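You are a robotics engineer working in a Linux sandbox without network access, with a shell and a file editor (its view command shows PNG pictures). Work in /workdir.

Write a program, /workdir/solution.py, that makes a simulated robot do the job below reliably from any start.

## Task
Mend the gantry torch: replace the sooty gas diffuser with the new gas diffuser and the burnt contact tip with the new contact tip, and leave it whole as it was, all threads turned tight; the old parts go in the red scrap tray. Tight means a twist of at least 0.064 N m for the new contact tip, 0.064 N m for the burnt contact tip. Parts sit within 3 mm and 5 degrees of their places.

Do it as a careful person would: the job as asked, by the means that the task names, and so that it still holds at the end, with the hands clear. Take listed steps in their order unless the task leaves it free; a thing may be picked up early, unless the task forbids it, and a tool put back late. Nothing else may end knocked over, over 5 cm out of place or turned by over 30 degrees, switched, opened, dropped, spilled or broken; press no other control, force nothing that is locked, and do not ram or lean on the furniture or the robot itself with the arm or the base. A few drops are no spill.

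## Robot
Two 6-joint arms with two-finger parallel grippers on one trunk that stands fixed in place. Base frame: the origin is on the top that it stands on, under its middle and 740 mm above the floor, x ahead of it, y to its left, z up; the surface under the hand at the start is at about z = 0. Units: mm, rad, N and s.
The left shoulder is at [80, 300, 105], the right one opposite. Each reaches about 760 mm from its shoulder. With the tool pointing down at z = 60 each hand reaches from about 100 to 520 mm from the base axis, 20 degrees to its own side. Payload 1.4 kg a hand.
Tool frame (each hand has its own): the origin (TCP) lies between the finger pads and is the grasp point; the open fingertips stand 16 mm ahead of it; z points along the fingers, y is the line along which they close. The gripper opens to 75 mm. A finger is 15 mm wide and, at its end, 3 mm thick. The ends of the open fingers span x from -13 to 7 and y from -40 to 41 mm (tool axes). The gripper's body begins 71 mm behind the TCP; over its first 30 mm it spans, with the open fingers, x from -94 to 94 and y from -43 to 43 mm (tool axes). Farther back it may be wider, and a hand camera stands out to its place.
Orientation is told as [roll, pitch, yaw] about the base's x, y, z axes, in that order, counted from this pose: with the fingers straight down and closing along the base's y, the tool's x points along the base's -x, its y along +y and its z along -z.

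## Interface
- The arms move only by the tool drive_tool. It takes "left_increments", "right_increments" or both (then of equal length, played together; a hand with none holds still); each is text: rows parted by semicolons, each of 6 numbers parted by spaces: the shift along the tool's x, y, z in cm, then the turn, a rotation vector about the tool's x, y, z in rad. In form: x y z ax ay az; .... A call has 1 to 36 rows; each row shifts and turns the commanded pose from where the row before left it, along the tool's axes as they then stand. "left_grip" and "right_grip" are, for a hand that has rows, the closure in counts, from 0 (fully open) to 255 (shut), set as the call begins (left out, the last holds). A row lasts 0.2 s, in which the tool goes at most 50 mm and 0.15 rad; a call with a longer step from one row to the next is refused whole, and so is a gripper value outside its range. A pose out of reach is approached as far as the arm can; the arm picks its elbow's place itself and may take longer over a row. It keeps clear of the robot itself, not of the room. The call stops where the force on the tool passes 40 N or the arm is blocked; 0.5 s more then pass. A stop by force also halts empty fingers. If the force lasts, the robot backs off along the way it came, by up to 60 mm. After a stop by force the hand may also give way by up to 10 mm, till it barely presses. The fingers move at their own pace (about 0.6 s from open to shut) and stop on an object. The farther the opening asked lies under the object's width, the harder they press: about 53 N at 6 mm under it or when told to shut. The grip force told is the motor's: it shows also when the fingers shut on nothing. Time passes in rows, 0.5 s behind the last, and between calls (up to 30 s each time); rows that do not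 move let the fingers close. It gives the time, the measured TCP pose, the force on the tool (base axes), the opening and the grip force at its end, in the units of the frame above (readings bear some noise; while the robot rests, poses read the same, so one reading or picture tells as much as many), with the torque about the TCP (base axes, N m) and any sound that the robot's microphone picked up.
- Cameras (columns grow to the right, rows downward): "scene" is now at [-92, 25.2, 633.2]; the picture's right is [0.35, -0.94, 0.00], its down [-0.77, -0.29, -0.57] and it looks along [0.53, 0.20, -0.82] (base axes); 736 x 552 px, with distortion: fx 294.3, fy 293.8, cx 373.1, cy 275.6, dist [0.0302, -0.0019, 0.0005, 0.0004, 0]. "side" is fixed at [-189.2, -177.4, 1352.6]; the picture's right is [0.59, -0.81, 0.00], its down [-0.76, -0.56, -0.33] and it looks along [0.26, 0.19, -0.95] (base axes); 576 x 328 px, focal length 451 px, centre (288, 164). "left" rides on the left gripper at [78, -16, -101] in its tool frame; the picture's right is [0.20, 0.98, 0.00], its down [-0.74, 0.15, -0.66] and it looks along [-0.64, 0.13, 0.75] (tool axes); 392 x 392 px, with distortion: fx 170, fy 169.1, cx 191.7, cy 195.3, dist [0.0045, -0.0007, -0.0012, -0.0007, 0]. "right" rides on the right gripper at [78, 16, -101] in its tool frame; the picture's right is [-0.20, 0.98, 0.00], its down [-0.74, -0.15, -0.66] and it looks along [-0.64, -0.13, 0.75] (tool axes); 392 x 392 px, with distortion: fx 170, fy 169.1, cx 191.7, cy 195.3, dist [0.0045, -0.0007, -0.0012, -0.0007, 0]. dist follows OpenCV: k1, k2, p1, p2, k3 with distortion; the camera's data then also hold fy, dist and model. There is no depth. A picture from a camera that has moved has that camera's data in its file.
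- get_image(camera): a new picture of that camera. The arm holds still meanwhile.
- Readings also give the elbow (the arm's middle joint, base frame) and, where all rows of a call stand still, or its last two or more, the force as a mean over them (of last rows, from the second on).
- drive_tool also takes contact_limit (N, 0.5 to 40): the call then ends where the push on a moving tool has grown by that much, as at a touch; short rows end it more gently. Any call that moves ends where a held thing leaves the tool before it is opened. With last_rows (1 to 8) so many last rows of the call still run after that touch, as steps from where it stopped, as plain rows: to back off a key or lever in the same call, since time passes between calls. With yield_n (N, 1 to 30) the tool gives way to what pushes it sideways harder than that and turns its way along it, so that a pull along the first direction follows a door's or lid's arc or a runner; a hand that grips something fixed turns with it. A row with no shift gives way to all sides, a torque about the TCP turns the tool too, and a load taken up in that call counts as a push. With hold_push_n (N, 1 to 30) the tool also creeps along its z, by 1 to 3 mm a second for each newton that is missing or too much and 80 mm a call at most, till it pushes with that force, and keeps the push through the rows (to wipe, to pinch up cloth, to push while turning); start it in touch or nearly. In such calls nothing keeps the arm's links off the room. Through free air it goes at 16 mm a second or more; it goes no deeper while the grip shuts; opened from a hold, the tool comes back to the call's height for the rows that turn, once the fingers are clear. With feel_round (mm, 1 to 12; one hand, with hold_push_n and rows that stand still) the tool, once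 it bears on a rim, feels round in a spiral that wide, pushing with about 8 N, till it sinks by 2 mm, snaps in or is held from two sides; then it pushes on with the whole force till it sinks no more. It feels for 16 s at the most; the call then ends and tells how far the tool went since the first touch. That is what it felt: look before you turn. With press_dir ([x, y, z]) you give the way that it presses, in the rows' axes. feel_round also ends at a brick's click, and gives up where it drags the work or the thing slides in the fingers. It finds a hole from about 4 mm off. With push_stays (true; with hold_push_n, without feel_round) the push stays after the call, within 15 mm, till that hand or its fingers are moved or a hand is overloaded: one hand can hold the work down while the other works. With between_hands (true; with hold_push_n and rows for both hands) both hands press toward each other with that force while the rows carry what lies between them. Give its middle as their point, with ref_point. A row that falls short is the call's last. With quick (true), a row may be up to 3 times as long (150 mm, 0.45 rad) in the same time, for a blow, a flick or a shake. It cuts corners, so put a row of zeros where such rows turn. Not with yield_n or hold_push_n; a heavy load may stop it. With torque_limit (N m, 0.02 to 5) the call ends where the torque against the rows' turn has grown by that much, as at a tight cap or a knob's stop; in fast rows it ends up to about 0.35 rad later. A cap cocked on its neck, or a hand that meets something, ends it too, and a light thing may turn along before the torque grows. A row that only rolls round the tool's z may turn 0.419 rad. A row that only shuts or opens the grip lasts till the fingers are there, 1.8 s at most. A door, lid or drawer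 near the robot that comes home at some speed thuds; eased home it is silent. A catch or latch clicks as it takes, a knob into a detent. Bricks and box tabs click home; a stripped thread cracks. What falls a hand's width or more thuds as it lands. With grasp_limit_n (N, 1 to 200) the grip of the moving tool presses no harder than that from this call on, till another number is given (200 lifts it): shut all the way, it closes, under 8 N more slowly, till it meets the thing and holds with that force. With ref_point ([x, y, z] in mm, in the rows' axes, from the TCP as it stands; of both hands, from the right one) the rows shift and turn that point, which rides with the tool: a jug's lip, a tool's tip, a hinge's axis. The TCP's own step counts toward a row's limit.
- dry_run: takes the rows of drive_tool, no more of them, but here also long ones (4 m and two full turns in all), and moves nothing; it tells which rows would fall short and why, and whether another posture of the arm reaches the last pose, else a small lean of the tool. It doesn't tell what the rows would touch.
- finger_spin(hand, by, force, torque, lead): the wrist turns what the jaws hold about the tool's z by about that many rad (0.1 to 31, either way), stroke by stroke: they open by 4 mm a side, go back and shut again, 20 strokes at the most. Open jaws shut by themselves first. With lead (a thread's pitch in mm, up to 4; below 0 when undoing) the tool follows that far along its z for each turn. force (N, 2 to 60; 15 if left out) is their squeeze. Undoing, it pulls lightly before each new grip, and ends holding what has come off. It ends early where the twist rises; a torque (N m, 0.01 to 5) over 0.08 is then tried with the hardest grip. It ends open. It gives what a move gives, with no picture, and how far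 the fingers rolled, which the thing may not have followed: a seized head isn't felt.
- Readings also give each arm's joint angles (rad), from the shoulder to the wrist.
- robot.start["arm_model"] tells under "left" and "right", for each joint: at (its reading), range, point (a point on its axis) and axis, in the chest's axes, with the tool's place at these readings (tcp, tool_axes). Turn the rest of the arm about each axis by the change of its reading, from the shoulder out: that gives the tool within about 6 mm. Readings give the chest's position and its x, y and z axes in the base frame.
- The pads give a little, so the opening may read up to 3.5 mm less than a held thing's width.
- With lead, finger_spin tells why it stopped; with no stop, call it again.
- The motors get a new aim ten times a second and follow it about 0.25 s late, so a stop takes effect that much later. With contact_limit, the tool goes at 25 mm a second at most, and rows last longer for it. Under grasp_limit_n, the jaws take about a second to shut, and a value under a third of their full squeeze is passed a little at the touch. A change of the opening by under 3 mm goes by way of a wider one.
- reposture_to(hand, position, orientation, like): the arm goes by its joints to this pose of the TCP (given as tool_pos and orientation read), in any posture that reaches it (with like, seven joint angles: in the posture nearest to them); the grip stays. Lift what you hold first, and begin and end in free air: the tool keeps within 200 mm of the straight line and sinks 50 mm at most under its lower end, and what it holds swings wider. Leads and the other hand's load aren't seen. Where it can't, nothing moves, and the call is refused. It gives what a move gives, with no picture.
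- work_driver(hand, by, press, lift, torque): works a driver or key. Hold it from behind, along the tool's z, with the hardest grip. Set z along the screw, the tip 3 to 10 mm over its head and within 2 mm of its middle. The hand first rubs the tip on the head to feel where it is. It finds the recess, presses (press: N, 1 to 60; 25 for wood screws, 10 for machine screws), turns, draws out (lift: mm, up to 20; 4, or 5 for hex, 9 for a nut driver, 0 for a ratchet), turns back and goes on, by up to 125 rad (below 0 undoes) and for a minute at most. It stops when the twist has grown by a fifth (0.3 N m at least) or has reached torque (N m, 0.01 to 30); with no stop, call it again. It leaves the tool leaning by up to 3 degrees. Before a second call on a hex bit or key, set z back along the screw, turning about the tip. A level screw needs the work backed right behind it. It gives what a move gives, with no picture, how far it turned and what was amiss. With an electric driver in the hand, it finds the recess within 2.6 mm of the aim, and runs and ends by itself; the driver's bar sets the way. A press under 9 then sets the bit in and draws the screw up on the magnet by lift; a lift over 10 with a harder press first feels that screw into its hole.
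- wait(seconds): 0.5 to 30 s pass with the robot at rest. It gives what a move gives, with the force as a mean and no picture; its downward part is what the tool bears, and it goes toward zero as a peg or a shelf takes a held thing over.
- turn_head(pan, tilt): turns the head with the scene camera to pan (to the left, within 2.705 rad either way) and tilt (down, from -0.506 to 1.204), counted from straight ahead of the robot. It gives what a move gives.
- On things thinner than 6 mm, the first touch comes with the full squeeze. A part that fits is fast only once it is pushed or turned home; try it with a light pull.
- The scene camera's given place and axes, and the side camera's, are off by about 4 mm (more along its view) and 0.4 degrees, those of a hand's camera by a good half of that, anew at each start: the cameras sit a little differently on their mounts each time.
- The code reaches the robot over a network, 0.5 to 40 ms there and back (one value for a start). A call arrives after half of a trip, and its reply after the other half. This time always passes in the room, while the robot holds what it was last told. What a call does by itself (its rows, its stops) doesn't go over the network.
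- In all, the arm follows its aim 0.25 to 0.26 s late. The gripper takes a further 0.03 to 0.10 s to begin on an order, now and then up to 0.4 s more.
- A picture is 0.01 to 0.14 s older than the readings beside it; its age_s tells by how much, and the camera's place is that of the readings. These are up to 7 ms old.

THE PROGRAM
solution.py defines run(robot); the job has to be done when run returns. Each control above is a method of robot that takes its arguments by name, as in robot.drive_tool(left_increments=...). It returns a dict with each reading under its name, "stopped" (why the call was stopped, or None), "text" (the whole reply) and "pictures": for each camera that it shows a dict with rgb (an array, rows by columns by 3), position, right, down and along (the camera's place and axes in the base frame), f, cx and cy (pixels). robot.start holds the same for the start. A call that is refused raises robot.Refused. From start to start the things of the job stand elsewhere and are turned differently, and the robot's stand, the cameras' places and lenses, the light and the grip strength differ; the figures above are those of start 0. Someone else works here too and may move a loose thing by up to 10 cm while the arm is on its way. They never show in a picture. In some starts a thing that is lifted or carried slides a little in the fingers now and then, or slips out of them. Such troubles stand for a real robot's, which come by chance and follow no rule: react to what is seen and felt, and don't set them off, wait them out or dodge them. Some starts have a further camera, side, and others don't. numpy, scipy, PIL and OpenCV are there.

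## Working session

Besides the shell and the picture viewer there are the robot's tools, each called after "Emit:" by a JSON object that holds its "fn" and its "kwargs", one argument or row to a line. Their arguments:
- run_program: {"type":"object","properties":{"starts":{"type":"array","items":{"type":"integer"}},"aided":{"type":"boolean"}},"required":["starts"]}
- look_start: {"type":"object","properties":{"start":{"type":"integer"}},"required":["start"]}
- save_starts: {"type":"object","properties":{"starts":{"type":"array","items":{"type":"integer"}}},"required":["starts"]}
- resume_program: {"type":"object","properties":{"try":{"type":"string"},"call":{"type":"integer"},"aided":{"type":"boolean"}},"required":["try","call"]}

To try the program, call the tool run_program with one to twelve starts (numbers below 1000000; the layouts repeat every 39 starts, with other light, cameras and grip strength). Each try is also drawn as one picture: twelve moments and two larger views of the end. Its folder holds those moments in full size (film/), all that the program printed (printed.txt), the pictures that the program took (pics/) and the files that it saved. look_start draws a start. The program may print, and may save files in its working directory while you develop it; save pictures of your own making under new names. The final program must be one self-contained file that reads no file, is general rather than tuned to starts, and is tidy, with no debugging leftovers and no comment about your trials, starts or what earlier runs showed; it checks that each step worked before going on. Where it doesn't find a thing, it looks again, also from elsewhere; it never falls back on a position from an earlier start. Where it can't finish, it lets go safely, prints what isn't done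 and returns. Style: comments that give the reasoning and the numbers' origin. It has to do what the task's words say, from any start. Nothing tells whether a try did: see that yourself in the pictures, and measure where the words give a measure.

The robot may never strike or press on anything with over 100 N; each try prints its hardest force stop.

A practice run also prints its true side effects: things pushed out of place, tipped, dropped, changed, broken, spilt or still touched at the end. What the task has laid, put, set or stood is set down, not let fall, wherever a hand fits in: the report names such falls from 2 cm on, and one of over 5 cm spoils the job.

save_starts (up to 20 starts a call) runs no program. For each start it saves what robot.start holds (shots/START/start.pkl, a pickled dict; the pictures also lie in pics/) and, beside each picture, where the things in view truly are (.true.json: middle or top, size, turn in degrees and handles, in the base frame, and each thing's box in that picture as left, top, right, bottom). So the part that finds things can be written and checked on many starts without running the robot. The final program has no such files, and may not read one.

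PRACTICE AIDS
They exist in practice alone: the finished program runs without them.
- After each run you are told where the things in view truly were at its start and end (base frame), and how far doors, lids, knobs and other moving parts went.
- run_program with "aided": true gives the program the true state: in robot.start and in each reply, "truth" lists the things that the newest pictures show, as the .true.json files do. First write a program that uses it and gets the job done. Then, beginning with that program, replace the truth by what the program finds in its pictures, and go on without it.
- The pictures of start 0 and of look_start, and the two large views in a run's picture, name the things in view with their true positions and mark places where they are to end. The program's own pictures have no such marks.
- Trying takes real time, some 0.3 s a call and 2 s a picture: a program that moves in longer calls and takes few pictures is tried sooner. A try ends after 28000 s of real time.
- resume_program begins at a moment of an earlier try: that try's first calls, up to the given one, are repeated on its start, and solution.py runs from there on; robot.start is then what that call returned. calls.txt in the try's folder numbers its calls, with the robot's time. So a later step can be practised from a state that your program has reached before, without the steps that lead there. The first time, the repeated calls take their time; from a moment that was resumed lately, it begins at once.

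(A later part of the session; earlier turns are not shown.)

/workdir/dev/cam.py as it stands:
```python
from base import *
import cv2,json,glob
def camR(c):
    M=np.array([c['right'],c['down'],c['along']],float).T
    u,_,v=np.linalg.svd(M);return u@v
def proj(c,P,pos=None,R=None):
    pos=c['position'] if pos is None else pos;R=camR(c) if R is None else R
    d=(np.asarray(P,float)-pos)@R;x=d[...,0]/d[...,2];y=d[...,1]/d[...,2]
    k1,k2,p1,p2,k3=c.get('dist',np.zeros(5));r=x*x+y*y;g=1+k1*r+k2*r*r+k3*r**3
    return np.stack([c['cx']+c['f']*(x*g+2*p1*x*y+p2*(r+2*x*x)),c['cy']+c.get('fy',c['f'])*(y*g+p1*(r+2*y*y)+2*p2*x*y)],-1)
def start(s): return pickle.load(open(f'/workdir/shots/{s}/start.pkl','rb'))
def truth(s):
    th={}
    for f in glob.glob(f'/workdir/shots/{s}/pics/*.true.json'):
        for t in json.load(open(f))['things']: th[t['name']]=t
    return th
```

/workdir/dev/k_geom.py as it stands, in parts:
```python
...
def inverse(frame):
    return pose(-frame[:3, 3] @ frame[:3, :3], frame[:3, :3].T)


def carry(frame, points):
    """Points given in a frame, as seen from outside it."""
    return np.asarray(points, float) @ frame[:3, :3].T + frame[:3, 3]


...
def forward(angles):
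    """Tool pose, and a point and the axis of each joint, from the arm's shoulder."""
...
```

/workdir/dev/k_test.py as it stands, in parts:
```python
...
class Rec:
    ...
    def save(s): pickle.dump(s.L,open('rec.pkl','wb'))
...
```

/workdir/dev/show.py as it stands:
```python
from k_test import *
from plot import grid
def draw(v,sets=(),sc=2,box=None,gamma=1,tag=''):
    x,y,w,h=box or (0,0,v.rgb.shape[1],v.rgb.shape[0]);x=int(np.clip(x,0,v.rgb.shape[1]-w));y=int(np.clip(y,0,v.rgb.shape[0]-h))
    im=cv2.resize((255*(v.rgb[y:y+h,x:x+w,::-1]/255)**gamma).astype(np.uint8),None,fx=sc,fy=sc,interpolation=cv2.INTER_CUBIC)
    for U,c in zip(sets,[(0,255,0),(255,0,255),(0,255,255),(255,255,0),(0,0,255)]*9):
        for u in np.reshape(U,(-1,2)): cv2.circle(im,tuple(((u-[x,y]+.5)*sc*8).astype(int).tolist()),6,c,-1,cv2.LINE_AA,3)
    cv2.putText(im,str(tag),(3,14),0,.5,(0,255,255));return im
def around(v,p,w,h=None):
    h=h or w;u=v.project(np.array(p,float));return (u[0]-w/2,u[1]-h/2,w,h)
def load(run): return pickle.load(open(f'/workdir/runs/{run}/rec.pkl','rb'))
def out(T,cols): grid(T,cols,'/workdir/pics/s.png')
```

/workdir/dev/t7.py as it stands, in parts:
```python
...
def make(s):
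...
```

View /workdir/pics/s.png

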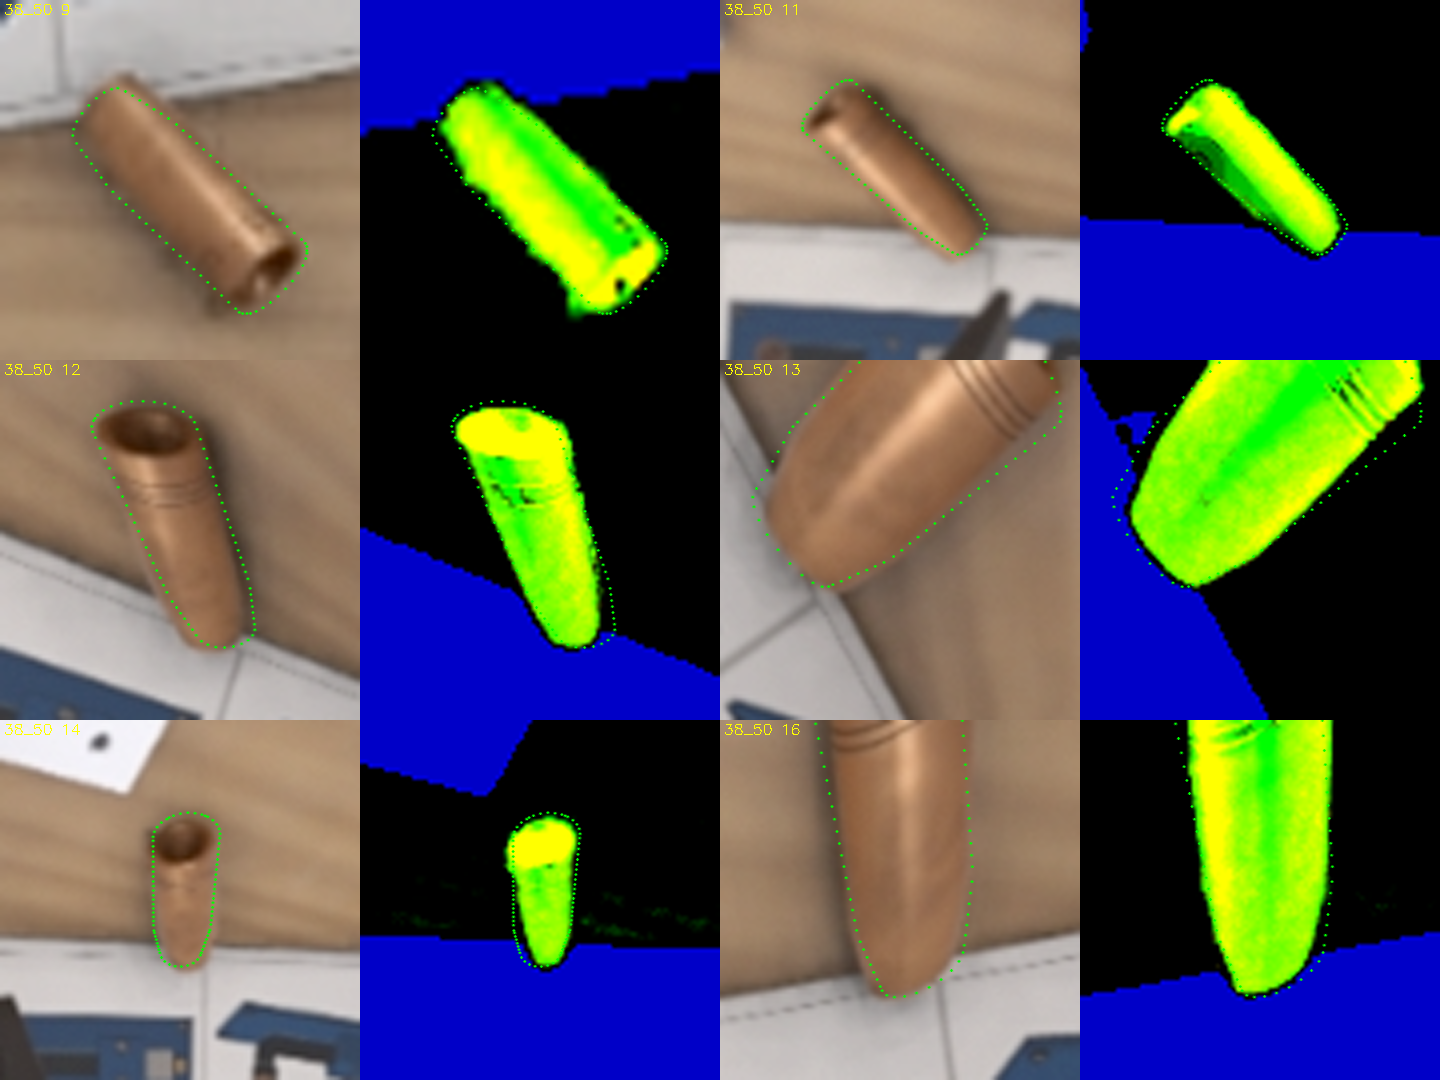

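```bash
cd /workdir/runs; cat 038_start43/printed.txt | head -40; grep -n -E "TROUBLE|Trouble|DROPPED|blocked" 038_start43/log.txt | head -30; wc -l 038_start43/log.txt; cat ../dev/wrap.py
```

```text
let go of new gas diffuser r [ -19.8 -132.8  122.6] h-7 l0.24 o0.0
Trouble in the step 'fit the new gas diffuser': the held thing left the tool
Trouble in the step 'fit the new gas diffuser': no good grip on the new gas diffuser is found
Trouble in the step 'screw the new contact tip in tight': the right hand does not get to its place
Trouble in the step 'screw the new contact tip in tight': the right hand does not get to its place
Trouble in the step 'screw the new contact tip in tight': the right arm stopped: stopped in row 5 (right hand): the arm was blocked (forearm on something outside); the commanded pose is now the measured one
Trouble in the step 'screw the new contact tip in tight': the right arm stopped: stopped in row 4 (right hand): the arm was blocked (forearm on something outside); the commanded pose is now the measured one
Trouble in the step 'screw the new contact tip in tight': the right hand does not get to its place
The torch is mended.
calls 730 pics 83 time 1609.5 cpu 150
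119: 216  519 DROPPED r [ -19.8 -132.8  122.6] h-7 l0.24 o0.0
120: 217  520 TROUBLE the held thing left the tool
146: 247  593 TROUBLE the new gas diffuser lies otherwise than it seemed
150: 252  607 TROUBLE the new gas diffuser lies otherwise than it seemed
165: 279  674 TROUBLE the new gas diffuser lies otherwise than it seemed
166: 279  674 TROUBLE no good grip on the new gas diffuser is found
222: 364  856 TROUBLE the right hand does not get to its place
238: 385  895 TROUBLE the right hand does not get to its place
254: 403  929    !! drive_tool [] stopped in row 5 (right hand): the arm was blocked (forearm on something outside); the commanded pose is now the measured one
255: 403  929 TROUBLE the right arm stopped: stopped in row 5 (right hand): the arm was blocked (forearm on something outside); the commanded pose is now the measured one
270: 419  958    !! drive_tool [] stopped in row 4 (right hand): the arm was blocked (forearm on something outside); the commanded pose is now the measured one
271: 419  958 TROUBLE the right arm stopped: stopped in row 4 (right hand): the arm was blocked (forearm on something outside); the commanded pose is now the measured one
292: 455 1024 TROUBLE the right hand does not get to its place
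412 038_start43/log.txt
# development only: logs what the job does, records the hand pictures with believed poses
import os
os.environ['OMP_NUM_THREADS']='1'
from k_steps import *
import k_arm,k_cell,k_job,k_steps,pickle,time,traceback
np.set_printoptions(precision=1,suppress=True,linewidth=200)
cv2.setNumThreads(1)
LOG=None;REC=[];J=[None];TRUTH={};NCALL=[0];NOW=[0.]
NAMES={'nozzle':'long copper nozzle','scrap tray':'red scrap tray'}
def log(*a):
    print('%4d %4.0f'%(NCALL[0],NOW[0]),*a,file=LOG,flush=True)
class Spy:
    def __init__(s,r):s._r=r;s.start=r.start;s.Refused=r.Refused
    def __getattr__(s,n):
        f=getattr(s._r,n)
        def g(**k):
            try:r=f(**k)
            except s.Refused as e:log('REFUSED',n,e);raise
            finally:NCALL[0]+=1
            if 'time' in r:NOW[0]=r['time']
            if n=='get_image' and r.get('truth'):
                TRUTH.clear();TRUTH.update({t['name']:t for t in r['truth'] if 'centre' in t})
            h=[l for l in r.get('text','').split('\n') if 'heard' in l]
            if h or r.get('stopped'):log('   !!',n,h,r.get('stopped'))
            if n=='drive_tool' and 'out of reach' in r['text']:log('   oor:',r['text'][r['text'].index('out of reach'):][40:170].replace('\n',' '))
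            if n=='dry_run' and 'fall short' in r['text']:log('   dry:',r['text'][:150].replace('\n',' '))
            return r
        return g
def where(a):
    h=a.hand;return '%s %s h%d l%.2f o%.1f'%(a.name[0],h[:3,3],np.degrees(heading_of(h)),np.arccos(-h[2,2]),a.opening)
def tw(name):
    t=TRUTH.get(NAMES.get(name,name));j=J[0]
    if not t or j.base is None:return None
    N=getattr(j,'N',None)
    return np.array(t['centre'])-N if N is not None else carry(j.base,t['centre'])
def hook(cls,name,after=None,before=None):
    f=getattr(cls,name)
    def g(self,*a,**k):
        if before:log(name,before(self,*a,**k))
        r=f(self,*a,**k)
        if after:
            m=after(self,r,*a,**k)
            if m is not None:log(name,m)
        return r
    setattr(cls,name,g)
def rec(j,arm,view,tag):
    REC.append(dict(tag=tag,n=NCALL[0],h=arm and arm.name,rgb=view.rgb.astype(np.uint8),focal=view.focal,centre=view.centre,dist=view.dist,frame=view.frame.copy(),
      hand=arm and arm.hand,opening=arm and arm.opening,link=arm and arm.link.copy(),load=arm and arm.load and arm.load.name,held=arm and arm.held,
      things={t.name:t.frame for t in j.things},truth={k:(tw(k),v['yaw'],v['tilt']) for k,v in TRUTH.items()}))
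def st(j,r,arm,view):
    rec(j,arm,view,'look');S=arm.camera_slopes();d=np.sqrt(np.trace((S@arm.doubt@S.T)[:3,:3]))
    m='#%d %s %s sd%.1f'%(len(REC)-1,r,where(arm),d)
    if arm.load and tw(arm.load.name) is not None:m+=' load err %s'%(carry(arm.hand@arm.held,arm.load.middle)-tw(arm.load.name))
    return m
hook(Cell,'sight_torch',st)
def se(j,r,view,thing,arm=None):
    t=tw(thing.name)
    if not r:return '%s NO (true %s)'%(thing.name,t)
    return '%s %s %s fit%.2f err %s'%(thing.name,thing.centre,'up' if thing.frame[2,2]>.7 else 'lying%d'%np.degrees(np.arctan2(thing.frame[1,2],thing.frame[0,2])),thing.fit,t is not None and thing.centre-t)
hook(Cell,'sees',se)
hook(Cell,'survey',lambda j,r,*a:rec(j,None,j.overview,'survey') or '#%d'%(len(REC)-1))
hook(Cell,'search',before=lambda j,t,*a:t.name)
hook(Handler,'approach',lambda j,r,p,pl:'%s cost%d op%d arc%d %s'%(p.name,r.cost,r.opening,len(r.arc),where(r.arm)))
hook(Handler,'shut_on',lambda j,r,a,p,*k:where(a)+' F%s'%np.array(a.reply[a.name+'_ft_force']))
hook(Handler,'lift',lambda j,r,a,p,*k,**kw:where(a))
def ml(j,r,a,v):
    t=tw(a.load.name);return '%s %d -> err %s'%(j.fitted[0]*[1,1,1,57,57,57],j.fitted[1],t is not None and carry(a.hand@a.held,a.load.middle)-t)
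hook(Handler,'measure_load',ml)
hook(Handler,'bring',lambda j,r,a,*k,**kw:'%s goal %s'%(where(a),r[0][:3,3]))
hook(Handler,'let_go',before=lambda j,a,p,away:where(a)+' foot %s F%s'%((a.hand@a.held)[:3,3] if a.load else '',np.array(a.reply[a.name+'_ft_force'])))
hook(Job,'holds_fast',lambda j,r,a:'%s rose %.1f %s'%(r,j.rose,where(a)))
hook(Job,'swing_back',before=lambda j,p,arc:where(p.arm)+' tw %s'%getattr(j,'twists',''))
hook(Job,'foot_height',lambda j,r,a:'%s F%s'%((a.hand@a.held)[:3,3],np.array(a.reply[a.name+'_ft_force'])))
hook(Job,'check_on_torch',lambda j,r,*a:'%.2f'%j.share)
hook(Job,'check_scrapped',lambda j,r,*a:'%.2f'%j.share)
hook(Job,'tighten',lambda j,r,*a:'%s friction %.2f'%(j.twists,j.friction))
hook(Job,'fit_nozzle',lambda j,r,*a:'%s %d'%(j.fitted[0]*[1,1,1,57,57,57],j.fitted[1]))
_settle=Arm.settle
def settle(a,hand,within=.6,point=(0,0,0),**k):
    M=[];f=a.follow
    def g(*x,**y):M.append(carry(hand,point)-carry(a.hand,point));f(*x,**y)
    a.follow=g
    try:_settle(a,hand,within,point,**k)
    finally:
        del a.follow
        if len(M)>6:log('settle',*M,carry(hand,point)-carry(a.hand,point))
Arm.settle=settle
for n in 'prepare take_nozzle_off fit_diffuser fit_tip fit_nozzle recover'.split():hook(Job,n,before=lambda j:'========')
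hook(Job,'scrap',before=lambda j,p:'======== '+p.name)
_init=Trouble.__init__
def ti(s,*a):_init(s,*a);log('TROUBLE',*a)
Trouble.__init__=ti
def run(robot):
    global LOG
    LOG=open('log.txt','w');t0=time.process_time()
    j=J[0]=Job(Spy(robot))
    for t in robot.start.get('truth') or []:
        if t['name']=='long copper nozzle':j.N=np.array(t['centre'])*FLAT
    try:j.run()
    except Exception:traceback.print_exc(file=LOG);print('CRASH',traceback.format_exc()[-600:])
    finally:
        pickle.dump(REC,open('rec.pkl','wb'));print('calls',NCALL[0],'pics',len(REC),'time',NOW[0],'cpu %d'%(time.process_time()-t0))
```

```bash
cd /workdir/runs; sed -n 119,330p 038_start43/log.txt | cut -c1-330
```

```text
 216  519 DROPPED r [ -19.8 -132.8  122.6] h-7 l0.24 o0.0
 217  520 TROUBLE the held thing left the tool
 217  520 recover ========
 221  527 fit_diffuser ========
 221  527 search new gas diffuser
 222  527 sees scrap tray [ -7.3 300.6  16. ] up fit1.03 err [2.7 0.6 0. ]
 222  527 sees tip rack [  31.7 -221.8    8. ] up fit1.02 err False
 222  527 sees new contact tip [-108.3   10.3    5.5] lying-149 fit0.80 err [ 2.7  1.3 -0.5]
 222  527 sees new gas diffuser [  43.2 -136.    10. ] lying0 fit0.70 err [ 2.2 -2.   0. ]
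 222  527 sees nozzle [-134.3  164.3   38. ] up fit0.99 err [-0.3  0.3  0. ]
 222  527 sees burnt contact tip [ -6.1 267.2  26.5] up fit0.71 err [-0.1 -0.8 -0.5]
 222  527 sees sooty gas diffuser NO (true [ -7. 300.  14.])
 222  527 survey #24
 225  549 approach new gas diffuser cost14 op38 arc0 r [  41.8 -138.    93.2] h0 l0.43 o38.2
 226  549 sight_torch #25 True r [  41.6 -137.6   93. ] h0 l0.43 o38.2 sd0.5
 226  549 sees new gas diffuser [  42.3 -134.3   10. ] lying0 fit0.82 err [ 1.3 -0.3  0. ]
 228  552 sight_torch #26 False r [  42.6 -136.3   48. ] h0 l0.43 o38.2 sd0.8
 228  552 sees new gas diffuser [  42.1 -134.6   10. ] lying0 fit0.78 err [ 1.1 -0.6  0. ]
 232  560 shut_on r [  41.6 -133.9   18.3] h0 l0.44 o19.0 F[-0.7  0.3  1.9]
 233  563 lift r [  40.8 -133.7   91.1] h0 l0.43 o18.9
 236  569 sight_torch #27 False r [ -10.2 -110.6   91.2] h-59 l0.44 o18.9 sd0.9 load err [ 1.  -2.1 -0.1]
 236  569 measure_load [-0.  -0.   0.3 -0.   0.   0. ] 31 -> err [ 1.1 -2.3 -0.1]
 236  569 bring r [ -10.2 -110.6   91.2] h-59 l0.44 o18.9 goal [ -14.  -102.1   10. ]
 238  574 let_go r [  -9.2 -108.7   18. ] h-59 l0.44 o18.9 foot [ -13.9 -100.7    9.8] F[-1.3 -0.2  3.8]
 246  593 approach new gas diffuser cost21 op38 arc0 r [  -4.  -118.7   93.3] h-60 l0.51 o38.1
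 247  593 sight_torch #28 True r [  -2.5 -117.9   93.6] h-59 l0.51 o38.1 sd0.3
 247  593 sees new gas diffuser [  -6.1 -106.3   10. ] lying29 fit0.77 err [-0.1 -0.3  0. ]
 247  593 TROUBLE the new gas diffuser lies otherwise than it seemed
 251  607 approach new gas diffuser cost5 op38 arc0 r [  -5.6 -102.    94.3] h30 l0.28 o38.1
 252  607 sight_torch #29 True r [  -5.4 -102.9   94.3] h30 l0.28 o38.1 sd0.2
 252  607 sees new gas diffuser [  -5.  -105.7   10. ] lying119 fit0.81 err [1.  0.3 0. ]
 252  607 TROUBLE the new gas diffuser lies otherwise than it seemed
 256  623 approach new gas diffuser cost3 op38 arc0 r [ -8.5 -98.9  92.6] h-59 l0.27 o38.1
 257  623 sight_torch #30 True r [ -8.7 -98.6  92.5] h-59 l0.27 o38.1 sd0.2
 257  623 sees new gas diffuser [  -5.6 -107.3   10. ] lying119 fit0.82 err [ 0.4 -1.3  0. ]
 259  626 sight_torch #31 True r [  -8.3 -101.3   46.6] h-59 l0.27 o38.1 sd0.2
 259  626 sees new gas diffuser [  -5.6 -107.4   10. ] lying119 fit0.81 err [ 0.4 -1.4  0. ]
 262  633 shut_on r [  -9.1 -101.2   18.1] h-59 l0.27 o19.1 F[ 1.2  0.9 -0.2]
 263  636 lift r [  -9.1 -102.4   92.9] h-59 l0.27 o19.1
 266  642 sight_torch #32 True r [-116.    87.5   93.6] h29 l0.28 o19.1 sd0.3 load err [1.3 0.  0.7]
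 266  642 measure_load [-0.  -0.2  0.9  0.   0.   0. ] 30 -> err [ 0.5 -0.6  0.6]
 266  642 bring r [-116.    87.5   93.6] h29 l0.28 o19.1 goal [-99.6  94.6  10. ]
 268  647 let_go r [-115.4   85.1   18.3] h30 l0.27 o19.1 foot [-101.3   93.    10.3] F[-0.5 -1.5  4.1]
 278  674 approach new gas diffuser cost19 op38 arc0 l [-116.8   89.2   94.8] h-150 l0.37 o37.9
 279  674 sight_torch #33 True l [-118.3   88.6   95. ] h-150 l0.38 o37.9 sd0.2
 279  674 sees new gas diffuser [-111.2   87.1   10. ] lying29 fit0.75 err [-0.2 -0.9  0. ]
 279  674 TROUBLE the new gas diffuser lies otherwise than it seemed
 279  674 TROUBLE no good grip on the new gas diffuser is found
 279  674 recover ========
 283  686 fit_diffuser ========
 284  686 sees scrap tray [ -7.3 300.5  16. ] up fit1.03 err [2.7 0.5 0. ]
 284  686 sees tip rack [  31.7 -222.     8. ] up fit1.01 err False
 284  686 sees new contact tip [-108.4   10.3    5.5] lying-149 fit0.81 err [ 2.6  1.3 -0.5]
 284  686 sees new gas diffuser [-109.8   87.5   10. ] lying29 fit0.77 err [ 1.2 -0.5  0. ]
 284  686 sees nozzle [-134.2  164.3   38. ] up fit0.98 err [-0.2  0.3  0. ]
 284  686 sees burnt contact tip [ -6.2 267.2  26.5] up fit0.71 err [-0.2 -0.8 -0.5]
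 284  686 sees sooty gas diffuser NO (true [ -7. 300.  14.])
 284  686 survey #34
 286  694 approach new gas diffuser cost24 op38 arc0 l [-107.7   90.1   92.6] h30 l0.22 o37.9
 287  694 sight_torch #35 True l [-107.6   90.6   92.1] h30 l0.21 o37.9 sd0.3
 287  694 sees new gas diffuser [-110.7   87.9   10. ] lying29 fit0.82 err [ 0.3 -0.1  0. ]
 289  697 sight_torch #36 True l [-109.5   91.3   45.2] h29 l0.22 o37.9 sd0.5
 289  697 sees new gas diffuser [-110.7   87.1   10. ] lying40 fit0.80 err [ 0.3 -0.9  0. ]
 295  709 shut_on l [-108.    90.5   19. ] h40 l0.22 o18.9 F[-0.7 -0.2  1. ]
 296  712 lift l [-105.1   88.4   94.8] h40 l0.22 o19.0
 300  722 sight_torch #37 False l [ -6.9   8.1 130.4] h-59 l1.32 o19.0 sd2.0 load err [-0.4  0.4  1.8]
 300  722 measure_load [ 0.2  0.  -2.2 -0.1 -0.1 -0. ] 31 -> err [-0.3  0.3 -0.5]
 300  722 bring l [ -6.9   8.1 130.4] h-59 l1.32 o19.0 goal [ 0.  0. 79.]
 302  724 sight_torch #38 False l [ -6.4   6.2 120.5] h-60 l1.34 o19.0 sd2.0 load err [-0.8 -0.7 -0.2]
 311  738 foot_height [-0.5 -0.6 92. ] F[-1.4  1.6  0.4]
 311  738 foot_height [-0.5 -0.6 92. ] F[-1.4  1.6  0.4]
 312  741 foot_height [ 0.1 -1.  91.1] F[-2.6  8.3  3.4]
 312  741 foot_height [ 0.1 -1.  91.1] F[-2.6  8.3  3.4]
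 318  752 foot_height [ 0.6  0.1 93.3] F[-1.6  0.5 -0.3]
 318  752 foot_height [ 0.6  0.1 93.3] F[-1.6  0.5 -0.3]
 319  754 foot_height [ 1.1 -0.3 79.4] F[-1.8  1.2  1.4]
 319  754 let_go l [-3.7  7.7 95.9] h-59 l1.36 o19.0 foot [ 1.1 -0.3 79.4] F[-1.8  1.2  1.4]
 323  759 sight_torch #39 False l [ -2.2   4.7 157.1] h-60 l1.37 o32.9 sd2.1
 323  759 check_on_torch 0.94
 323  759 fit_tip ========
 327  774 sees scrap tray [ -7.3 300.6  16. ] up fit1.03 err [2.7 0.6 0. ]
 327  774 sees tip rack [  31.6 -222.     8. ] up fit1.01 err False
 327  774 sees new contact tip [-108.3   10.4    5.5] lying-149 fit0.80 err [ 2.7  1.4 -0.5]
 327  774 sees nozzle [-134.3  164.2   38. ] up fit0.97 err [-0.3  0.2  0. ]
 327  774 sees burnt contact tip [ -6.2 267.2  26.5] up fit0.71 err [-0.2 -0.8 -0.5]
 327  774 sees sooty gas diffuser NO (true [ -7. 300.  14.])
 327  774 survey #40
 330  791 approach new contact tip cost3 op29 arc0 r [-107.3   10.2   92.1] h29 l0.27 o28.7
 331  791 sight_torch #41 True r [-107.8   10.4   91.9] h30 l0.27 o28.7 sd0.3
 331  791 sees new contact tip [-110.6    8.1    5.5] lying-149 fit0.94 err [ 0.4 -0.9 -0.5]
 333  794 sight_torch #42 True r [-109.2    8.1   46.4] h29 l0.26 o28.7 sd0.3
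 333  794 sees new contact tip [-110.3    8.1    5.5] lying-149 fit0.94 err [ 0.7 -0.9 -0.5]
 336  800 shut_on r [-111.4    6.6   18. ] h29 l0.27 o11.6 F[-0.2 -0.3 -0.7]
 337  803 lift r [-112.3    4.    91.3] h29 l0.26 o11.6
 341  812 sight_torch #43 False r [-180.7   12.4   93.7] h148 l0.26 o11.6 sd0.9 load err [ 0.9  0.3 -0.8]
 341  812 measure_load [-0.2  0.  -0.8  0.1  0.1  0. ] 39 -> err [ 0.2  0.8 -0.9]
 341  812 bring r [-180.7   12.4   93.7] h148 l0.26 o11.6 goal [-203.    26.2    5.5]
 343  817 let_go r [-180.5   12.    17.9] h149 l0.27 o11.6 foot [-202.1   24.8    5.3] F[-2.1 -2.4  4.2]
 352  839 approach new contact tip cost7 op29 arc0 r [-180.1   12.8   89.2] h-29 l0.52 o28.9
 353  839 sight_torch #44 False r [-180.1   12.8   89.2] h-29 l0.52 o28.9 sd0.9
 353  839 sees new contact tip [-184.    10.9    5.5] lying-30 fit0.95 err [ 0.  -2.1 -0.5]
 355  842 sight_torch #45 False r [-180.9    9.6   47.6] h-30 l0.52 o28.9 sd1.0
 355  842 sees new contact tip [-183.4   11.2    5.5] lying-30 fit0.95 err [ 0.6 -1.8 -0.5]
 364  856 TROUBLE the right hand does not get to its place
 364  856 settle [ 3.1  1.7 -4.3] [ 3.3  1.6 -4. ] [ 3.3  2.7 -3.9] [ 3.   1.8 -3.9] [ 3.3  1.5 -3.7] [ 2.8  1.9 -3.6] [ 2.7  2.  -3.8] [ 2.9  2.1 -3.3] [ 3.3  2.  -3.3]
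 364  856 recover ========
 369  868 fit_tip ========
 370  868 sees scrap tray [ -7.3 300.5  16. ] up fit1.03 err [2.7 0.5 0. ]
 370  868 sees tip rack [  31.9 -222.1    8. ] up fit1.03 err False
 370  868 sees new contact tip [-182.7   11.9    5.5] lying-30 fit0.88 err [ 1.3 -1.1 -0.5]
 370  868 sees nozzle [-134.3  164.3   38. ] up fit0.99 err [-0.3  0.3  0. ]
 370  868 sees burnt contact tip [ -6.2 267.2  26.5] up fit0.70 err [-0.2 -0.8 -0.5]
 370  868 sees sooty gas diffuser NO (true [ -7. 300.  14.])
 370  868 survey #46
 373  878 approach new contact tip cost20 op29 arc0 r [-172.9   12.9   82.4] h-29 l0.52 o28.9
 374  878 sight_torch #47 False r [-172.9   12.9   82.4] h-29 l0.52 o28.9 sd0.9
 374  878 sees new contact tip [-183.3   10.8    5.5] lying-30 fit0.93 err [ 0.7 -2.2 -0.5]
 376  880 sight_torch #48 False r [-175.8   10.5   41.5] h-30 l0.53 o28.9 sd1.0
 376  880 sees new contact tip [-182.5   10.7    5.5] lying-30 fit0.94 err [ 1.5 -2.3 -0.5]
 385  895 TROUBLE the right hand does not get to its place
 385  895 settle [-6.5 -5.2 -2.2] [-5.5 -3.8 -2.6] [-4.5 -4.4 -4.1] [-5.7 -6.3 -2.6] [-5.7 -4.4 -4.4] [-8.3 -7.5 -1.6] [-6.9 -5.5 -2.1] [-7.5 -6.3 -2. ] [-6.6 -5.4 -2. ]
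 385  895 recover ========
 390  907 fit_tip ========
 391  907 sees scrap tray [ -7.4 300.5  16. ] up fit1.03 err [2.6 0.5 0. ]
 391  907 sees tip rack [  31.7 -221.7    8. ] up fit1.02 err False
 391  907 sees new contact tip [-182.    14.3    5.5] lying-30 fit0.87 err [ 1.  -0.7 -0.5]
 391  907 sees nozzle [-134.3  164.3   38. ] up fit0.98 err [-0.3  0.3  0. ]
 391  907 sees burnt contact tip [ -6.2 267.2  26.5] up fit0.70 err [-0.2 -0.8 -0.5]
 391  907 sees sooty gas diffuser NO (true [ -7. 300.  14.])
 391  907 survey #49
 394  917 approach new contact tip cost31 op29 arc0 r [-171.4    0.7   80.2] h-30 l0.55 o28.8
 395  917 sight_torch #50 False r [-171.4    0.7   80.2] h-30 l0.55 o28.8 sd0.9
 395  917 sees new contact tip [-182.9   13.3    5.5] lying-30 fit0.91 err [ 0.1 -1.7 -0.5]
 397  919 sight_torch #51 False r [-180.5    5.    38.3] h-30 l0.54 o28.8 sd1.0
 397  919 sees new contact tip [-182.5   13.5    5.5] lying-30 fit0.92 err [ 0.5 -1.5 -0.5]
 403  929    !! drive_tool [] stopped in row 5 (right hand): the arm was blocked (forearm on something outside); the commanded pose is now the measured one
 403  929 TROUBLE the right arm stopped: stopped in row 5 (right hand): the arm was blocked (forearm on something outside); the commanded pose is now the measured one
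 403  929 recover ========
 409  942 fit_tip ========
 410  942 sees scrap tray [ -7.2 300.5  16. ] up fit1.03 err [2.8 0.5 0. ]
 410  942 sees tip rack [  31.8 -221.6    8. ] up fit1.02 err False
 410  942 sees new contact tip [-182.    14.3    5.5] lying-30 fit0.87 err [ 1.  -0.7 -0.5]
 410  942 sees nozzle [-134.2  164.3   38. ] up fit0.99 err [-0.2  0.3  0. ]
 410  942 sees burnt contact tip [ -6.1 267.2  26.5] up fit0.70 err [-0.1 -0.8 -0.5]
 410  942 sees sooty gas diffuser NO (true [ -7. 300.  14.])
 410  942 survey #52
 413  951 approach new contact tip cost45 op29 arc0 r [-171.3    4.2   79.7] h-28 l0.54 o28.9
 414  951 sight_torch #53 False r [-171.3    4.2   79.7] h-28 l0.54 o28.9 sd0.9
 414  951 sees new contact tip [-182.    13.1    5.5] lying-30 fit0.90 err [ 1.  -1.9 -0.5]
 416  953 sight_torch #54 False r [-178.7    5.5   39.1] h-29 l0.54 o28.9 sd1.0
 416  953 sees new contact tip [-181.9   13.1    5.5] lying-30 fit0.90 err [ 1.1 -1.9 -0.5]
 419  958    !! drive_tool [] stopped in row 4 (right hand): the arm was blocked (forearm on something outside); the commanded pose is now the measured one
 419  958 TROUBLE the right arm stopped: stopped in row 4 (right hand): the arm was blocked (forearm on something outside); the commanded pose is now the measured one
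 419  958 recover ========
 425  971 fit_tip ========
 426  971 sees scrap tray [ -7.2 300.5  16. ] up fit1.03 err [2.8 0.5 0. ]
 426  971 sees tip rack [  31.8 -222.1    8. ] up fit1.02 err False
 426  971 sees new contact tip [-181.2   18.6    5.5] lying-19 fit0.86 err [ 0.8 -0.4 -0.5]
 426  971 sees nozzle [-134.3  164.2   38. ] up fit0.98 err [-0.3  0.2  0. ]
 426  971 sees burnt contact tip [ -6.3 267.2  26.5] up fit0.69 err [-0.3 -0.8 -0.5]
 426  971 sees sooty gas diffuser NO (true [ -7. 300.  14.])
 426  971 survey #55
 429  982 approach new contact tip cost52 op29 arc0 r [-168.9   11.5   82. ] h-19 l0.54 o28.8
 430  982 sight_torch #56 False r [-168.9   11.5   82. ] h-19 l0.54 o28.8 sd0.9
 430  982 sees new contact tip [-180.    17.3    5.5] lying-19 fit0.94 err [ 2.  -1.7 -0.5]
 432  984 sight_torch #57 False r [-173.8   10.9   39.1] h-19 l0.54 o28.8 sd1.1
 432  984 sees new contact tip [-180.    17.3    5.5] lying-19 fit0.95 err [ 2.  -1.7 -0.5]
 441 1000 shut_on r [-174.5   18.8   18.7] h-19 l0.52 o12.0 F[0.1 0.1 4.9]
 442 1003 lift r [-165.6   13.1   89.6] h-18 l0.53 o12.0
 445 1009 sight_torch #58 True r [ -8.8 -12.2 160.4] h60 l1.02 o12.0 sd0.3 load err [0.5 1.1 4.3]
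 445 1009 measure_load [-0.3 -0.2 -3.   0.1 -0.  -0. ] 52 -> err [0.5 0.7 1.3]
 445 1009 bring r [ -8.8 -12.2 160.4] h60 l1.02 o12.0 goal [ 0.  0. 94.]
 447 1012 sight_torch #59 True r [-14.2 -11.5 130.4] h59 l1.02 o12.0 sd0.2 load err [1.2 0.5 0.3]
 455 1024 TROUBLE the right hand does not get to its place
 455 1024 settle [8.8 0.8 6.2] [8.6 1.1 6.2] [8.7 0.6 6.4] [8.4 1.4 6.1] [8.2 1.2 6.6] [9.  0.  6.3] [8.3 0.7 6.1] [ 9.5 -0.6  6.5] [8.4 0.8 6.1]
 455 1024 recover ========
 462 1040 sight_torch #60 False r [ -11.4 -103.8   86.4] h120 l0.52 o12.0 sd0.8 load err [ 0.6 -1.4 -0.5]
 462 1040 measure_load [-0.1  0.1  0.1 -0.  -0.  -0. ] 48 -> err [ 0.4 -1.4 -0.5]
 462 1040 bring r [ -11.4 -103.8   86.4] h120 l0.52 o12.0 goal [   2.2 -130.3    5.5]
 464 1044 let_go r [  -9.7 -105.1   18.4] h120 l0.55 o12.0 foot [   5.9 -131.3    6.5] F[-0.7  0.7  2. ]
 469 1056 fit_tip ========
 470 1056 sees scrap tray [ -7.3 300.5  16. ] up fit1.03 err [2.7 0.5 0. ]
 470 1056 sees tip rack [  31.7 -221.8    8. ] up fit1.01 err False
 470 1056 sees new contact tip [  -5.2 -112.     5.5] lying119 fit0.80 err [ 0.8 -0.  -0.5]
 470 1056 sees nozzle [-134.2  164.2   38. ] up fit0.99 err [-0.2  0.2  0. ]
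 470 1056 sees burnt contact tip [ -6.2 267.2  26.5] up fit0.71 err [-0.2 -0.8 -0.5]
 470 1056 sees sooty gas diffuser NO (true [ -7. 300.  14.])
 470 1056 survey #61
 473 1072 approach new contact tip cost3 op29 arc0 r [  -0.8 -111.5   91. ] h-59 l0.27 o29.1
 474 1072 sight_torch #62 False r [  -0.8 -111.5   91. ] h-59 l0.27 o29.1 sd0.7
 474 1072 sees new contact tip [  -5.7 -111.7    5.5] lying119 fit0.99 err [ 0.3  0.3 -0.5]
 476 1074 sight_torch #63 True r [  -6.4 -111.5   46.2] h-60 l0.27 o29.1 sd0.2
 476 1074 sees new contact tip [  -6.2 -110.9    5.5] lying119 fit0.99 err [-0.2  1.1 -0.5]
 480 1083 shut_on r [  -4.5 -111.1   18. ] h-59 l0.27 o11.8 F[0.5 0.4 0.1]
 481 1086 lift r [  -3.  -110.3   93.7] h-59 l0.27 o11.8
 485 1095 sight_torch #64 True r [-135.7   42.    91.6] h120 l0.28 o11.8 sd0.3 load err [ 0.8 -0.8  0.2]
 485 1095 measure_load [-0.2 -0.1 -1.6  0.   0.1 -0. ] 40 -> err [-0.   0.6 -0. ]
 485 1095 bring r [-135.7   42.    91.6] h120 l0.28 o11.8 goal [-144.7   59.2    5.5]
 487 1100 let_go r [-133.8   37.8   18.4] h119 l0.27 o11.8 foot [-145.4   57.7    5.6] F[0.4 1.4 3.8]
 495 1122 approach new contact tip cost11 op29 arc0 r [-131.1   34.3   91.2] h-59 l0.52 o28.8
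 496 1122 sight_torch #65 True r [-131.5   34.3   91.3] h-59 l0.52 o28.8 sd0.2
 496 1122 sees new contact tip [-133.1   35.6    5.5] lying-59 fit0.90 err [ 0.9 -1.4 -0.5]
 498 1124 sight_torch #66 True r [-130.2   31.1   44.3] h-60 l0.52 o28.8 sd0.2
 498 1124 sees new contact tip [-132.6   34.8    5.5] lying-59 fit0.94 err [ 1.4 -2.2 -0.5]
 502 1132 shut_on r [-129.6   31.5   19. ] h-60 l0.53 o11.5 F[ 2.  -0.5  1.8]
 503 1135 lift r [-130.9   29.4   93.5] h-60 l0.53 o11.5
 506 1143 sight_torch #67 False r [-10.   -8.4 176.6] h45 l1.07 o11.5 sd0.9 load err [-0.4  1.2  3.6]
 506 1143 measure_load [-0.1 -0.1 -3.2  0.1 -0.1 -0. ] 50 -> err [-0.3  1.   0.4]
 506 1143 bring r [-10.   -8.4 176.6] h45 l1.07 o11.5 goal [ 0.  0. 94.]
 508 1146 sight_torch #68 True r [-11.7  -9.3 134.4] h45 l1.04 o11.5 sd0.2 load err [0.8 0.  0.8]
 512 1153 foot_height [  5.2   2.4 102. ] F[-0.5 -0.2 -0.1]
 512 1153 foot_height [  4.5   1.9 101.9] F[-0.5 -0.2 -0.1]
```

```bash
cd /workdir/dev; export OMP_NUM_THREADS=1; cat t7.py; cat > t19.py <<'E'
from k_steps import *
from t7 import make
from show import *
np.set_printoptions(precision=2,suppress=True,linewidth=200)
j=make(4);L=load('038_start43');B=inverse(j.base)
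for i in (45,48,51,54,57,59,66,68):
    l=L[i];a=[a for a in j.arms if a.name==l['h']][0]
    t,p,_=forward(l['link']);p=carry(a.shoulder_in_base,p)
    print(i,l['link'],'hand',carry(B,l['hand'][:3,3]).round(),'elbow',p[2].round(),'wrist',p[3].round(),p[4].round())
print(B, j.leaflet[0].frame, (B@j.leaflet[0].frame))
E
python3 t19.py; ls ../runs/038_start43 ../runs/038_start43/film; sed -n 1,6p ../runs/038_start43/calls.txt
```

```text
# offline planning on all layouts, from the true places
from k_steps import *
from cam import start,truth
import sys,time
np.set_printoptions(precision=1,suppress=True,linewidth=170)
def make(s):
    class R:start=start(s)
    t=truth(s);j=Job(R);N=np.array(t['long copper nozzle']['centre'])*FLAT;j.base=pose(-N);j.fixtures=TORCH+robot_solids(j.base)
    for a in j.arms:a.shoulder=j.base@a.shoulder_in_base;a.link=PARKED[a.name].copy();a.errors*=0
    L=t['leaflet'];r=turn(UP*np.radians(L['yaw']+90));f=pose(np.array(L['centre'])*FLAT-N-96.5*r[:,0],r@turn(LEFTWARD*.35))
    j.leaflet=[Solid(f@pose(80*AHEAD),-10,288,(80,210),6)];j.tray.frame=pose((-10,300,0));j.rack.frame=pose((30,-220,0))
    for p,n in((j.new_tip,'new contact tip'),(j.new_diffuser,'new gas diffuser')):
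        c=np.array(t[n]['centre'])-N
        if t[n]['tilt']:
            d={1:-10,4:214,8:-7}[s];p.frame=spun(p.postures[1],np.zeros(3),np.radians(d));p.frame[:2,3]+=(c-p.centre)[:2]
        else:p.frame=pose(c*FLAT+UP*(8 if c[2]>25 else 0))
    v=View(R.start['pictures']['scene'],j.base@given_pose(R.start['pictures']['scene']));v.rgb[:]=(170,132,98);j.overview=v
    return j
def d(pl):
    if not pl:return 'NONE'
    p=pl[0];ax=p.held[:3,2];return '%s%d/%.2f/%d%s'%(p.arm.name[0],np.degrees(p.way.spin),np.arctan2(-ax[0],-ax[2]),p.cost,'x%d'%len(p.arc) if len(p.arc) else '')
if __name__=='__main__':
  for s in map(int,sys.argv[1:]):
    t0=time.time();j=make(s);o=[]
    p=j.nozzle;pl=j.plans(p,grips_on(p,UPRIGHT_LEANS[:4]),lambda a:j.spots_for(a,p,[pose()]));o.append(d(pl));p.frame=next(j.spots_for(pl[0].arm,p,[pose()]));p.mounted=False;o.append(p.frame[:2,3].astype(int))
    p=j.old_tip;o.append(d(j.turning_plans(p,1,lambda a:j.tray_spots(p,[pose()]))));p.frame=None;p.mounted=False
    p=j.old_diffuser;o.append(d(j.plans(p,grips_on(p,UPRIGHT_LEANS[:4]),lambda a:j.tray_spots(p,[pose()]))));p.frame=None;p.mounted=False
    for p,tw in((j.new_diffuser,0),(j.new_tip,FIRST_TWIST),(j.nozzle,0)):
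        g=lambda a:[p.home];le=grips_on(p,UPRIGHT_LEANS)+grips_on(p,CORNER_LEANS,CORNER_GRIP) if p.standing else grips_on(p,RAISING_LEANS,SHALLOW_GRIP);pl=j.plans(p,le,g,tw);o.append('|'+d(pl))
        if not pl:
            st=j.stages(p,le,g,tw);o.append('stage%d '%len(st)+d(j.plans(p,le if p.standing else grips_on(p,LYING_LEANS,SHALLOW_GRIP),lambda a:st)))
        p.frame=raised(p.home,p.play);p.mounted=True
        if p is j.new_tip:o.append(d(j.turning_plans(p,-1)))
    o.append(d(j.plans(p,grips_on(p,(.15,.28,.42)),lambda a:[p.home])))
    print(s,*o,'%ds'%(time.time()-t0),flush=True)
45 [ 0.69 -0.22  2.52  0.98  0.52 -1.19] hand [  99. -130.   48.] elbow [  30. -325.  362.] wrist [ 202. -182.  245.] [ 194. -188.  171.]
48 [ 0.68 -0.18  2.52  0.96  0.52 -1.17] hand [ 104. -130.   42.] elbow [  39. -317.  365.] wrist [ 209. -180.  238.] [ 200. -187.  165.]
51 [ 0.67 -0.15  2.52  0.98  0.51 -1.17] hand [  99. -135.   38.] elbow [  45. -312.  366.] wrist [ 212. -179.  232.] [ 200. -189.  159.]
54 [ 0.67 -0.14  2.51  0.98  0.51 -1.15] hand [ 101. -135.   39.] elbow [  47. -310.  366.] wrist [ 214. -178.  232.] [ 202. -187.  160.]
57 [ 0.72 -0.02  2.41  1.01  0.48 -1.02] hand [ 106. -129.   39.] elbow [  71. -291.  369.] wrist [ 229. -151.  231.] [ 214. -164.  159.]
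59 [ 0.31 -0.77  2.54  0.45  0.64  0.4 ] hand [ 266. -151.  130.] elbow [ -97. -350.  294.] wrist [ 143. -274.  306.] [ 200. -256.  262.]
66 [ 0.56 -0.32  2.6   0.8   0.55 -1.65] hand [ 150. -109.   44.] elbow [   6. -334.  355.] wrist [ 197. -214.  243.] [ 201. -211.  169.]
68 [ 0.53 -0.9   2.6   0.35  0.24  0.12] hand [ 268. -149.  134.] elbow [-101. -393.  270.] wrist [ 116. -268.  298.] [ 172. -235.  264.]
[[   1.    0.    0.  280.]
 [   0.    1.    0. -140.]
 [   0.    0.    1.    0.]
 [   0.    0.    0.    1.]] [[  0.94   0.07   0.34 162.7 ]
 [ -0.07   1.    -0.02  44.49]
 [ -0.34   0.     0.94 -27.43]
 [  0.     0.     0.     1.  ]] [[  0.94   0.07   0.34 442.7 ]
 [ -0.07   1.    -0.02 -95.51]
 [ -0.34   0.     0.94 -27.43]
 [  0.     0.     0.     1.  ]]
../runs/038_start43:
calls.txt
film
film.png
log.txt
pics
printed.txt
rec.pkl
solution.py

../runs/038_start43/film:
00_0s.png
01_58s.png
02_134s.png
03_198s.png
04_323s.png
05_480s.png
06_722s.png
07_858s.png
08_971s.png
09_1173s.png
10_1586s.png
11_1611s.png
1 2.9 s drive_tool
2 3.6 s reposture_to
3 6.0 s drive_tool
4 9.1 s drive_tool
5 9.8 s reposture_to
6 12.2 s drive_tool
```

```bash
cd /workdir/runs/038_start43; python3 -c "
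from PIL import Image
a=[Image.open('film/'+f).convert('RGB') for f in ('07_858s.png','08_971s.png')]
print(a[0].size)
w,h=a[0].size
o=Image.new('RGB',(2*w,h));[o.paste(x,(i*w,0)) for i,x in enumerate(a)];o.save('/workdir/pics/s.png')"; ls pics | sed -n 44,62p | tr '\n' ' '; sed -n 395,405p calls.txt
```

```text
(640, 400)
211_scene.png 215_right.json 215_right.png 225_right.json 225_right.png 231_right.json 231_right.png 236_scene.json 236_scene.png 240_right.json 240_right.png 242_right.json 242_right.png 261_scene.json 261_scene.png 265_right.json 265_right.png 267_right.json 267_right.png 395 916.8 s get_image
396 919.4 s drive_tool
397 919.4 s get_image
398 921.5 s drive_tool
399 923.0 s drive_tool
400 924.6 s drive_tool
401 926.1 s drive_tool
402 927.7 s drive_tool
403 929.2 s drive_tool
404 931.2 s wait
405 932.5 s drive_tool
```

View /workdir/pics/s.png

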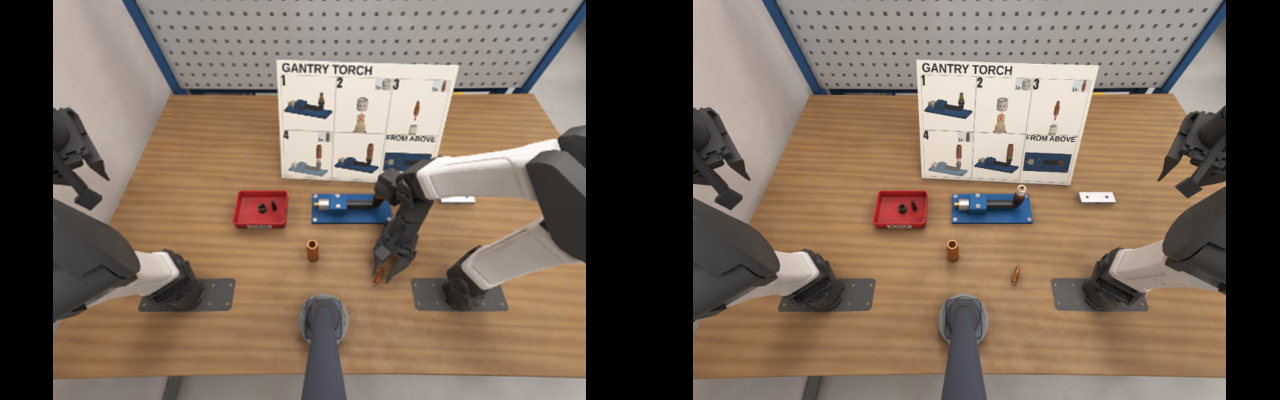

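```bash
cd /workdir; cat > solution.py <<'E'
import numpy as np
def run(robot):
    print(robot.start['text'])
    for c in ('scene','side','left','right'):
        try:robot.get_image(camera=c)
        except Exception as e:print(c,e)
    print(robot.wait(seconds=1)['text'])
E
```

```text
(no output)
```

Emit:
{"fn": "resume_program", "kwargs": {
  "try": "038_start43",
  "call": 402,
  "aided": true
}}

```text
start 43: the program ran to its end; ended at 930 s after 5 calls; force stops 0; side effects: none; picture: runs/039_start43/film.png
truly, at the start (base frame, mm): new gas diffuser middle [200.0, -356.0, 10.0], turned -46.0 degrees; new contact tip middle [169.0, -131.0, 6.0], turned -56.0 degrees; long copper nozzle middle [280.0, -140.0, 103.0], turned -90.0 degrees; burnt contact tip middle [280.0, -140.0, 117.0], turned -90.0 degrees; scrap top [270.0, 160.0, 4.0], turned -90.0 degrees; red scrap tray middle [270.0, 160.0, 16.0], turned -90.0 degrees; leaflet middle [464.0, -97.0, 133.0], turned -94.0 degrees
truly, at the end (base frame, mm): new gas diffuser middle [253.0, -283.0, 10.0], turned 7.0 degrees; new contact tip middle [97.0, -127.0, 6.0], turned 61.0 degrees; long copper nozzle middle [148.0, 22.0, 38.0], turned -89.0 degrees; sooty gas diffuser middle [274.0, 159.0, 14.0], turned -60.0 degrees; burnt contact tip middle [273.0, 127.0, 27.0], turned -120.0 degrees; scrap top [270.0, 160.0, 4.0], turned -90.0 degrees; red scrap tray middle [270.0, 160.0, 16.0], turned -90.0 degrees; leaflet middle [464.0, -97.0, 133.0], turned -94.0 degrees
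time: 928.5
left_tool_pos: [220.0, 412.3, 218.1]
left_orientation: [0.016, -0.307, 0.599]
left_ft_force: [-0.1, 0.4, -0.5]
left_ft_torque: [0.03, 0.02, 0.03]
left_grip_width: 33.2
left_grip_force: 0.1
left_joint angles: [-0.599, -0.326, 0.0, 1.707, 1.454, 1.587, 0.0]
left_elbow: [5.9, 263.3, 355.1]
right_tool_pos: [94.1, -121.3, 29.1]
right_orientation: [0.033, 0.543, -0.527]
right_ft_force: [-5.4, -7.1, 9.0]
right_ft_torque: [-0.16, 0.19, -0.04]
right_grip_width: 28.8
right_grip_force: 0.0
right_joint angles: [0.681, -0.136, 0.0, 2.56, 0.894, 1.054, 1.171]
right_elbow: [46.7, -308.7, 368.9]
right joints allow a turn about the tool's z of: [0.524, -3.665]
the right forearm leant on something, up to 37 N
chest position: [0.2, -0.1, 104.8]
chest axes: [[1.0, 0.0, 0.0003], [0.0, 1.0, -0.0001], [-0.0003, 0.0001, 1.0]]
head pan, tilt: [0.0, 1.0]
hardest press of base, trunk or arm so far: 37 N
time: 930.1
left_tool_pos: [220.0, 412.3, 218.0]
left_orientation: [0.016, -0.307, 0.599]
left_ft_force: [0.0, -0.3, -0.4]
left_mean force: [-0.2, -0.08, -0.06]
left_ft_torque: [0.06, 0.01, 0.01]
left_grip_width: 33.2
left_grip_force: 0.1
left_joint angles: [-0.599, -0.326, 0.0, 1.707, 1.454, 1.587, 0.0]
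left_elbow: [5.9, 263.3, 355.1]
right_tool_pos: [94.1, -121.3, 29.2]
right_orientation: [0.033, 0.543, -0.527]
right_ft_force: [-4.9, -6.7, 8.0]
right_mean force: [-5.04, -6.73, 8.12]
right_ft_torque: [-0.19, 0.21, -0.03]
right_grip_width: 28.8
right_grip_force: 0.2
right_joint angles: [0.681, -0.136, 0.0, 2.559, 0.895, 1.054, 1.171]
right_elbow: [46.7, -308.7, 368.9]
the right forearm leant on something, up to 33 N
chest position: [0.2, -0.1, 104.8]
chest axes: [[1.0, 0.0, 0.0002], [0.0, 1.0, -0.0001], [-0.0002, 0.0001, 1.0]]
head pan, tilt: [0.0, 1.0]
hardest press of base, trunk or arm so far: 37 N
```

```bash
cd /workdir/runs/039_start43; ls pics | tail; python3 -c "
from PIL import Image
import glob
fs=sorted(glob.glob('pics/*.png'))[-4:]
a=[Image.open(f).convert('RGB') for f in fs];print(fs)
a=[x.resize((int(x.width*800/x.height),800),Image.LANCZOS) for x in a]
o=Image.new('RGB',(2500,1600));x=0
for i,im in enumerate(a):
    if i==2:x=0
    o.paste(im,(x,800*(i//2)));x+=im.width
o.save('/workdir/pics/s.png')"
```

```text
454_scene.json
454_scene.png
455_side.json
455_side.png
456_left.json
456_left.png
457_right.json
457_right.png
['pics/454_scene.png', 'pics/455_side.png', 'pics/456_left.png', 'pics/457_right.png']
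```

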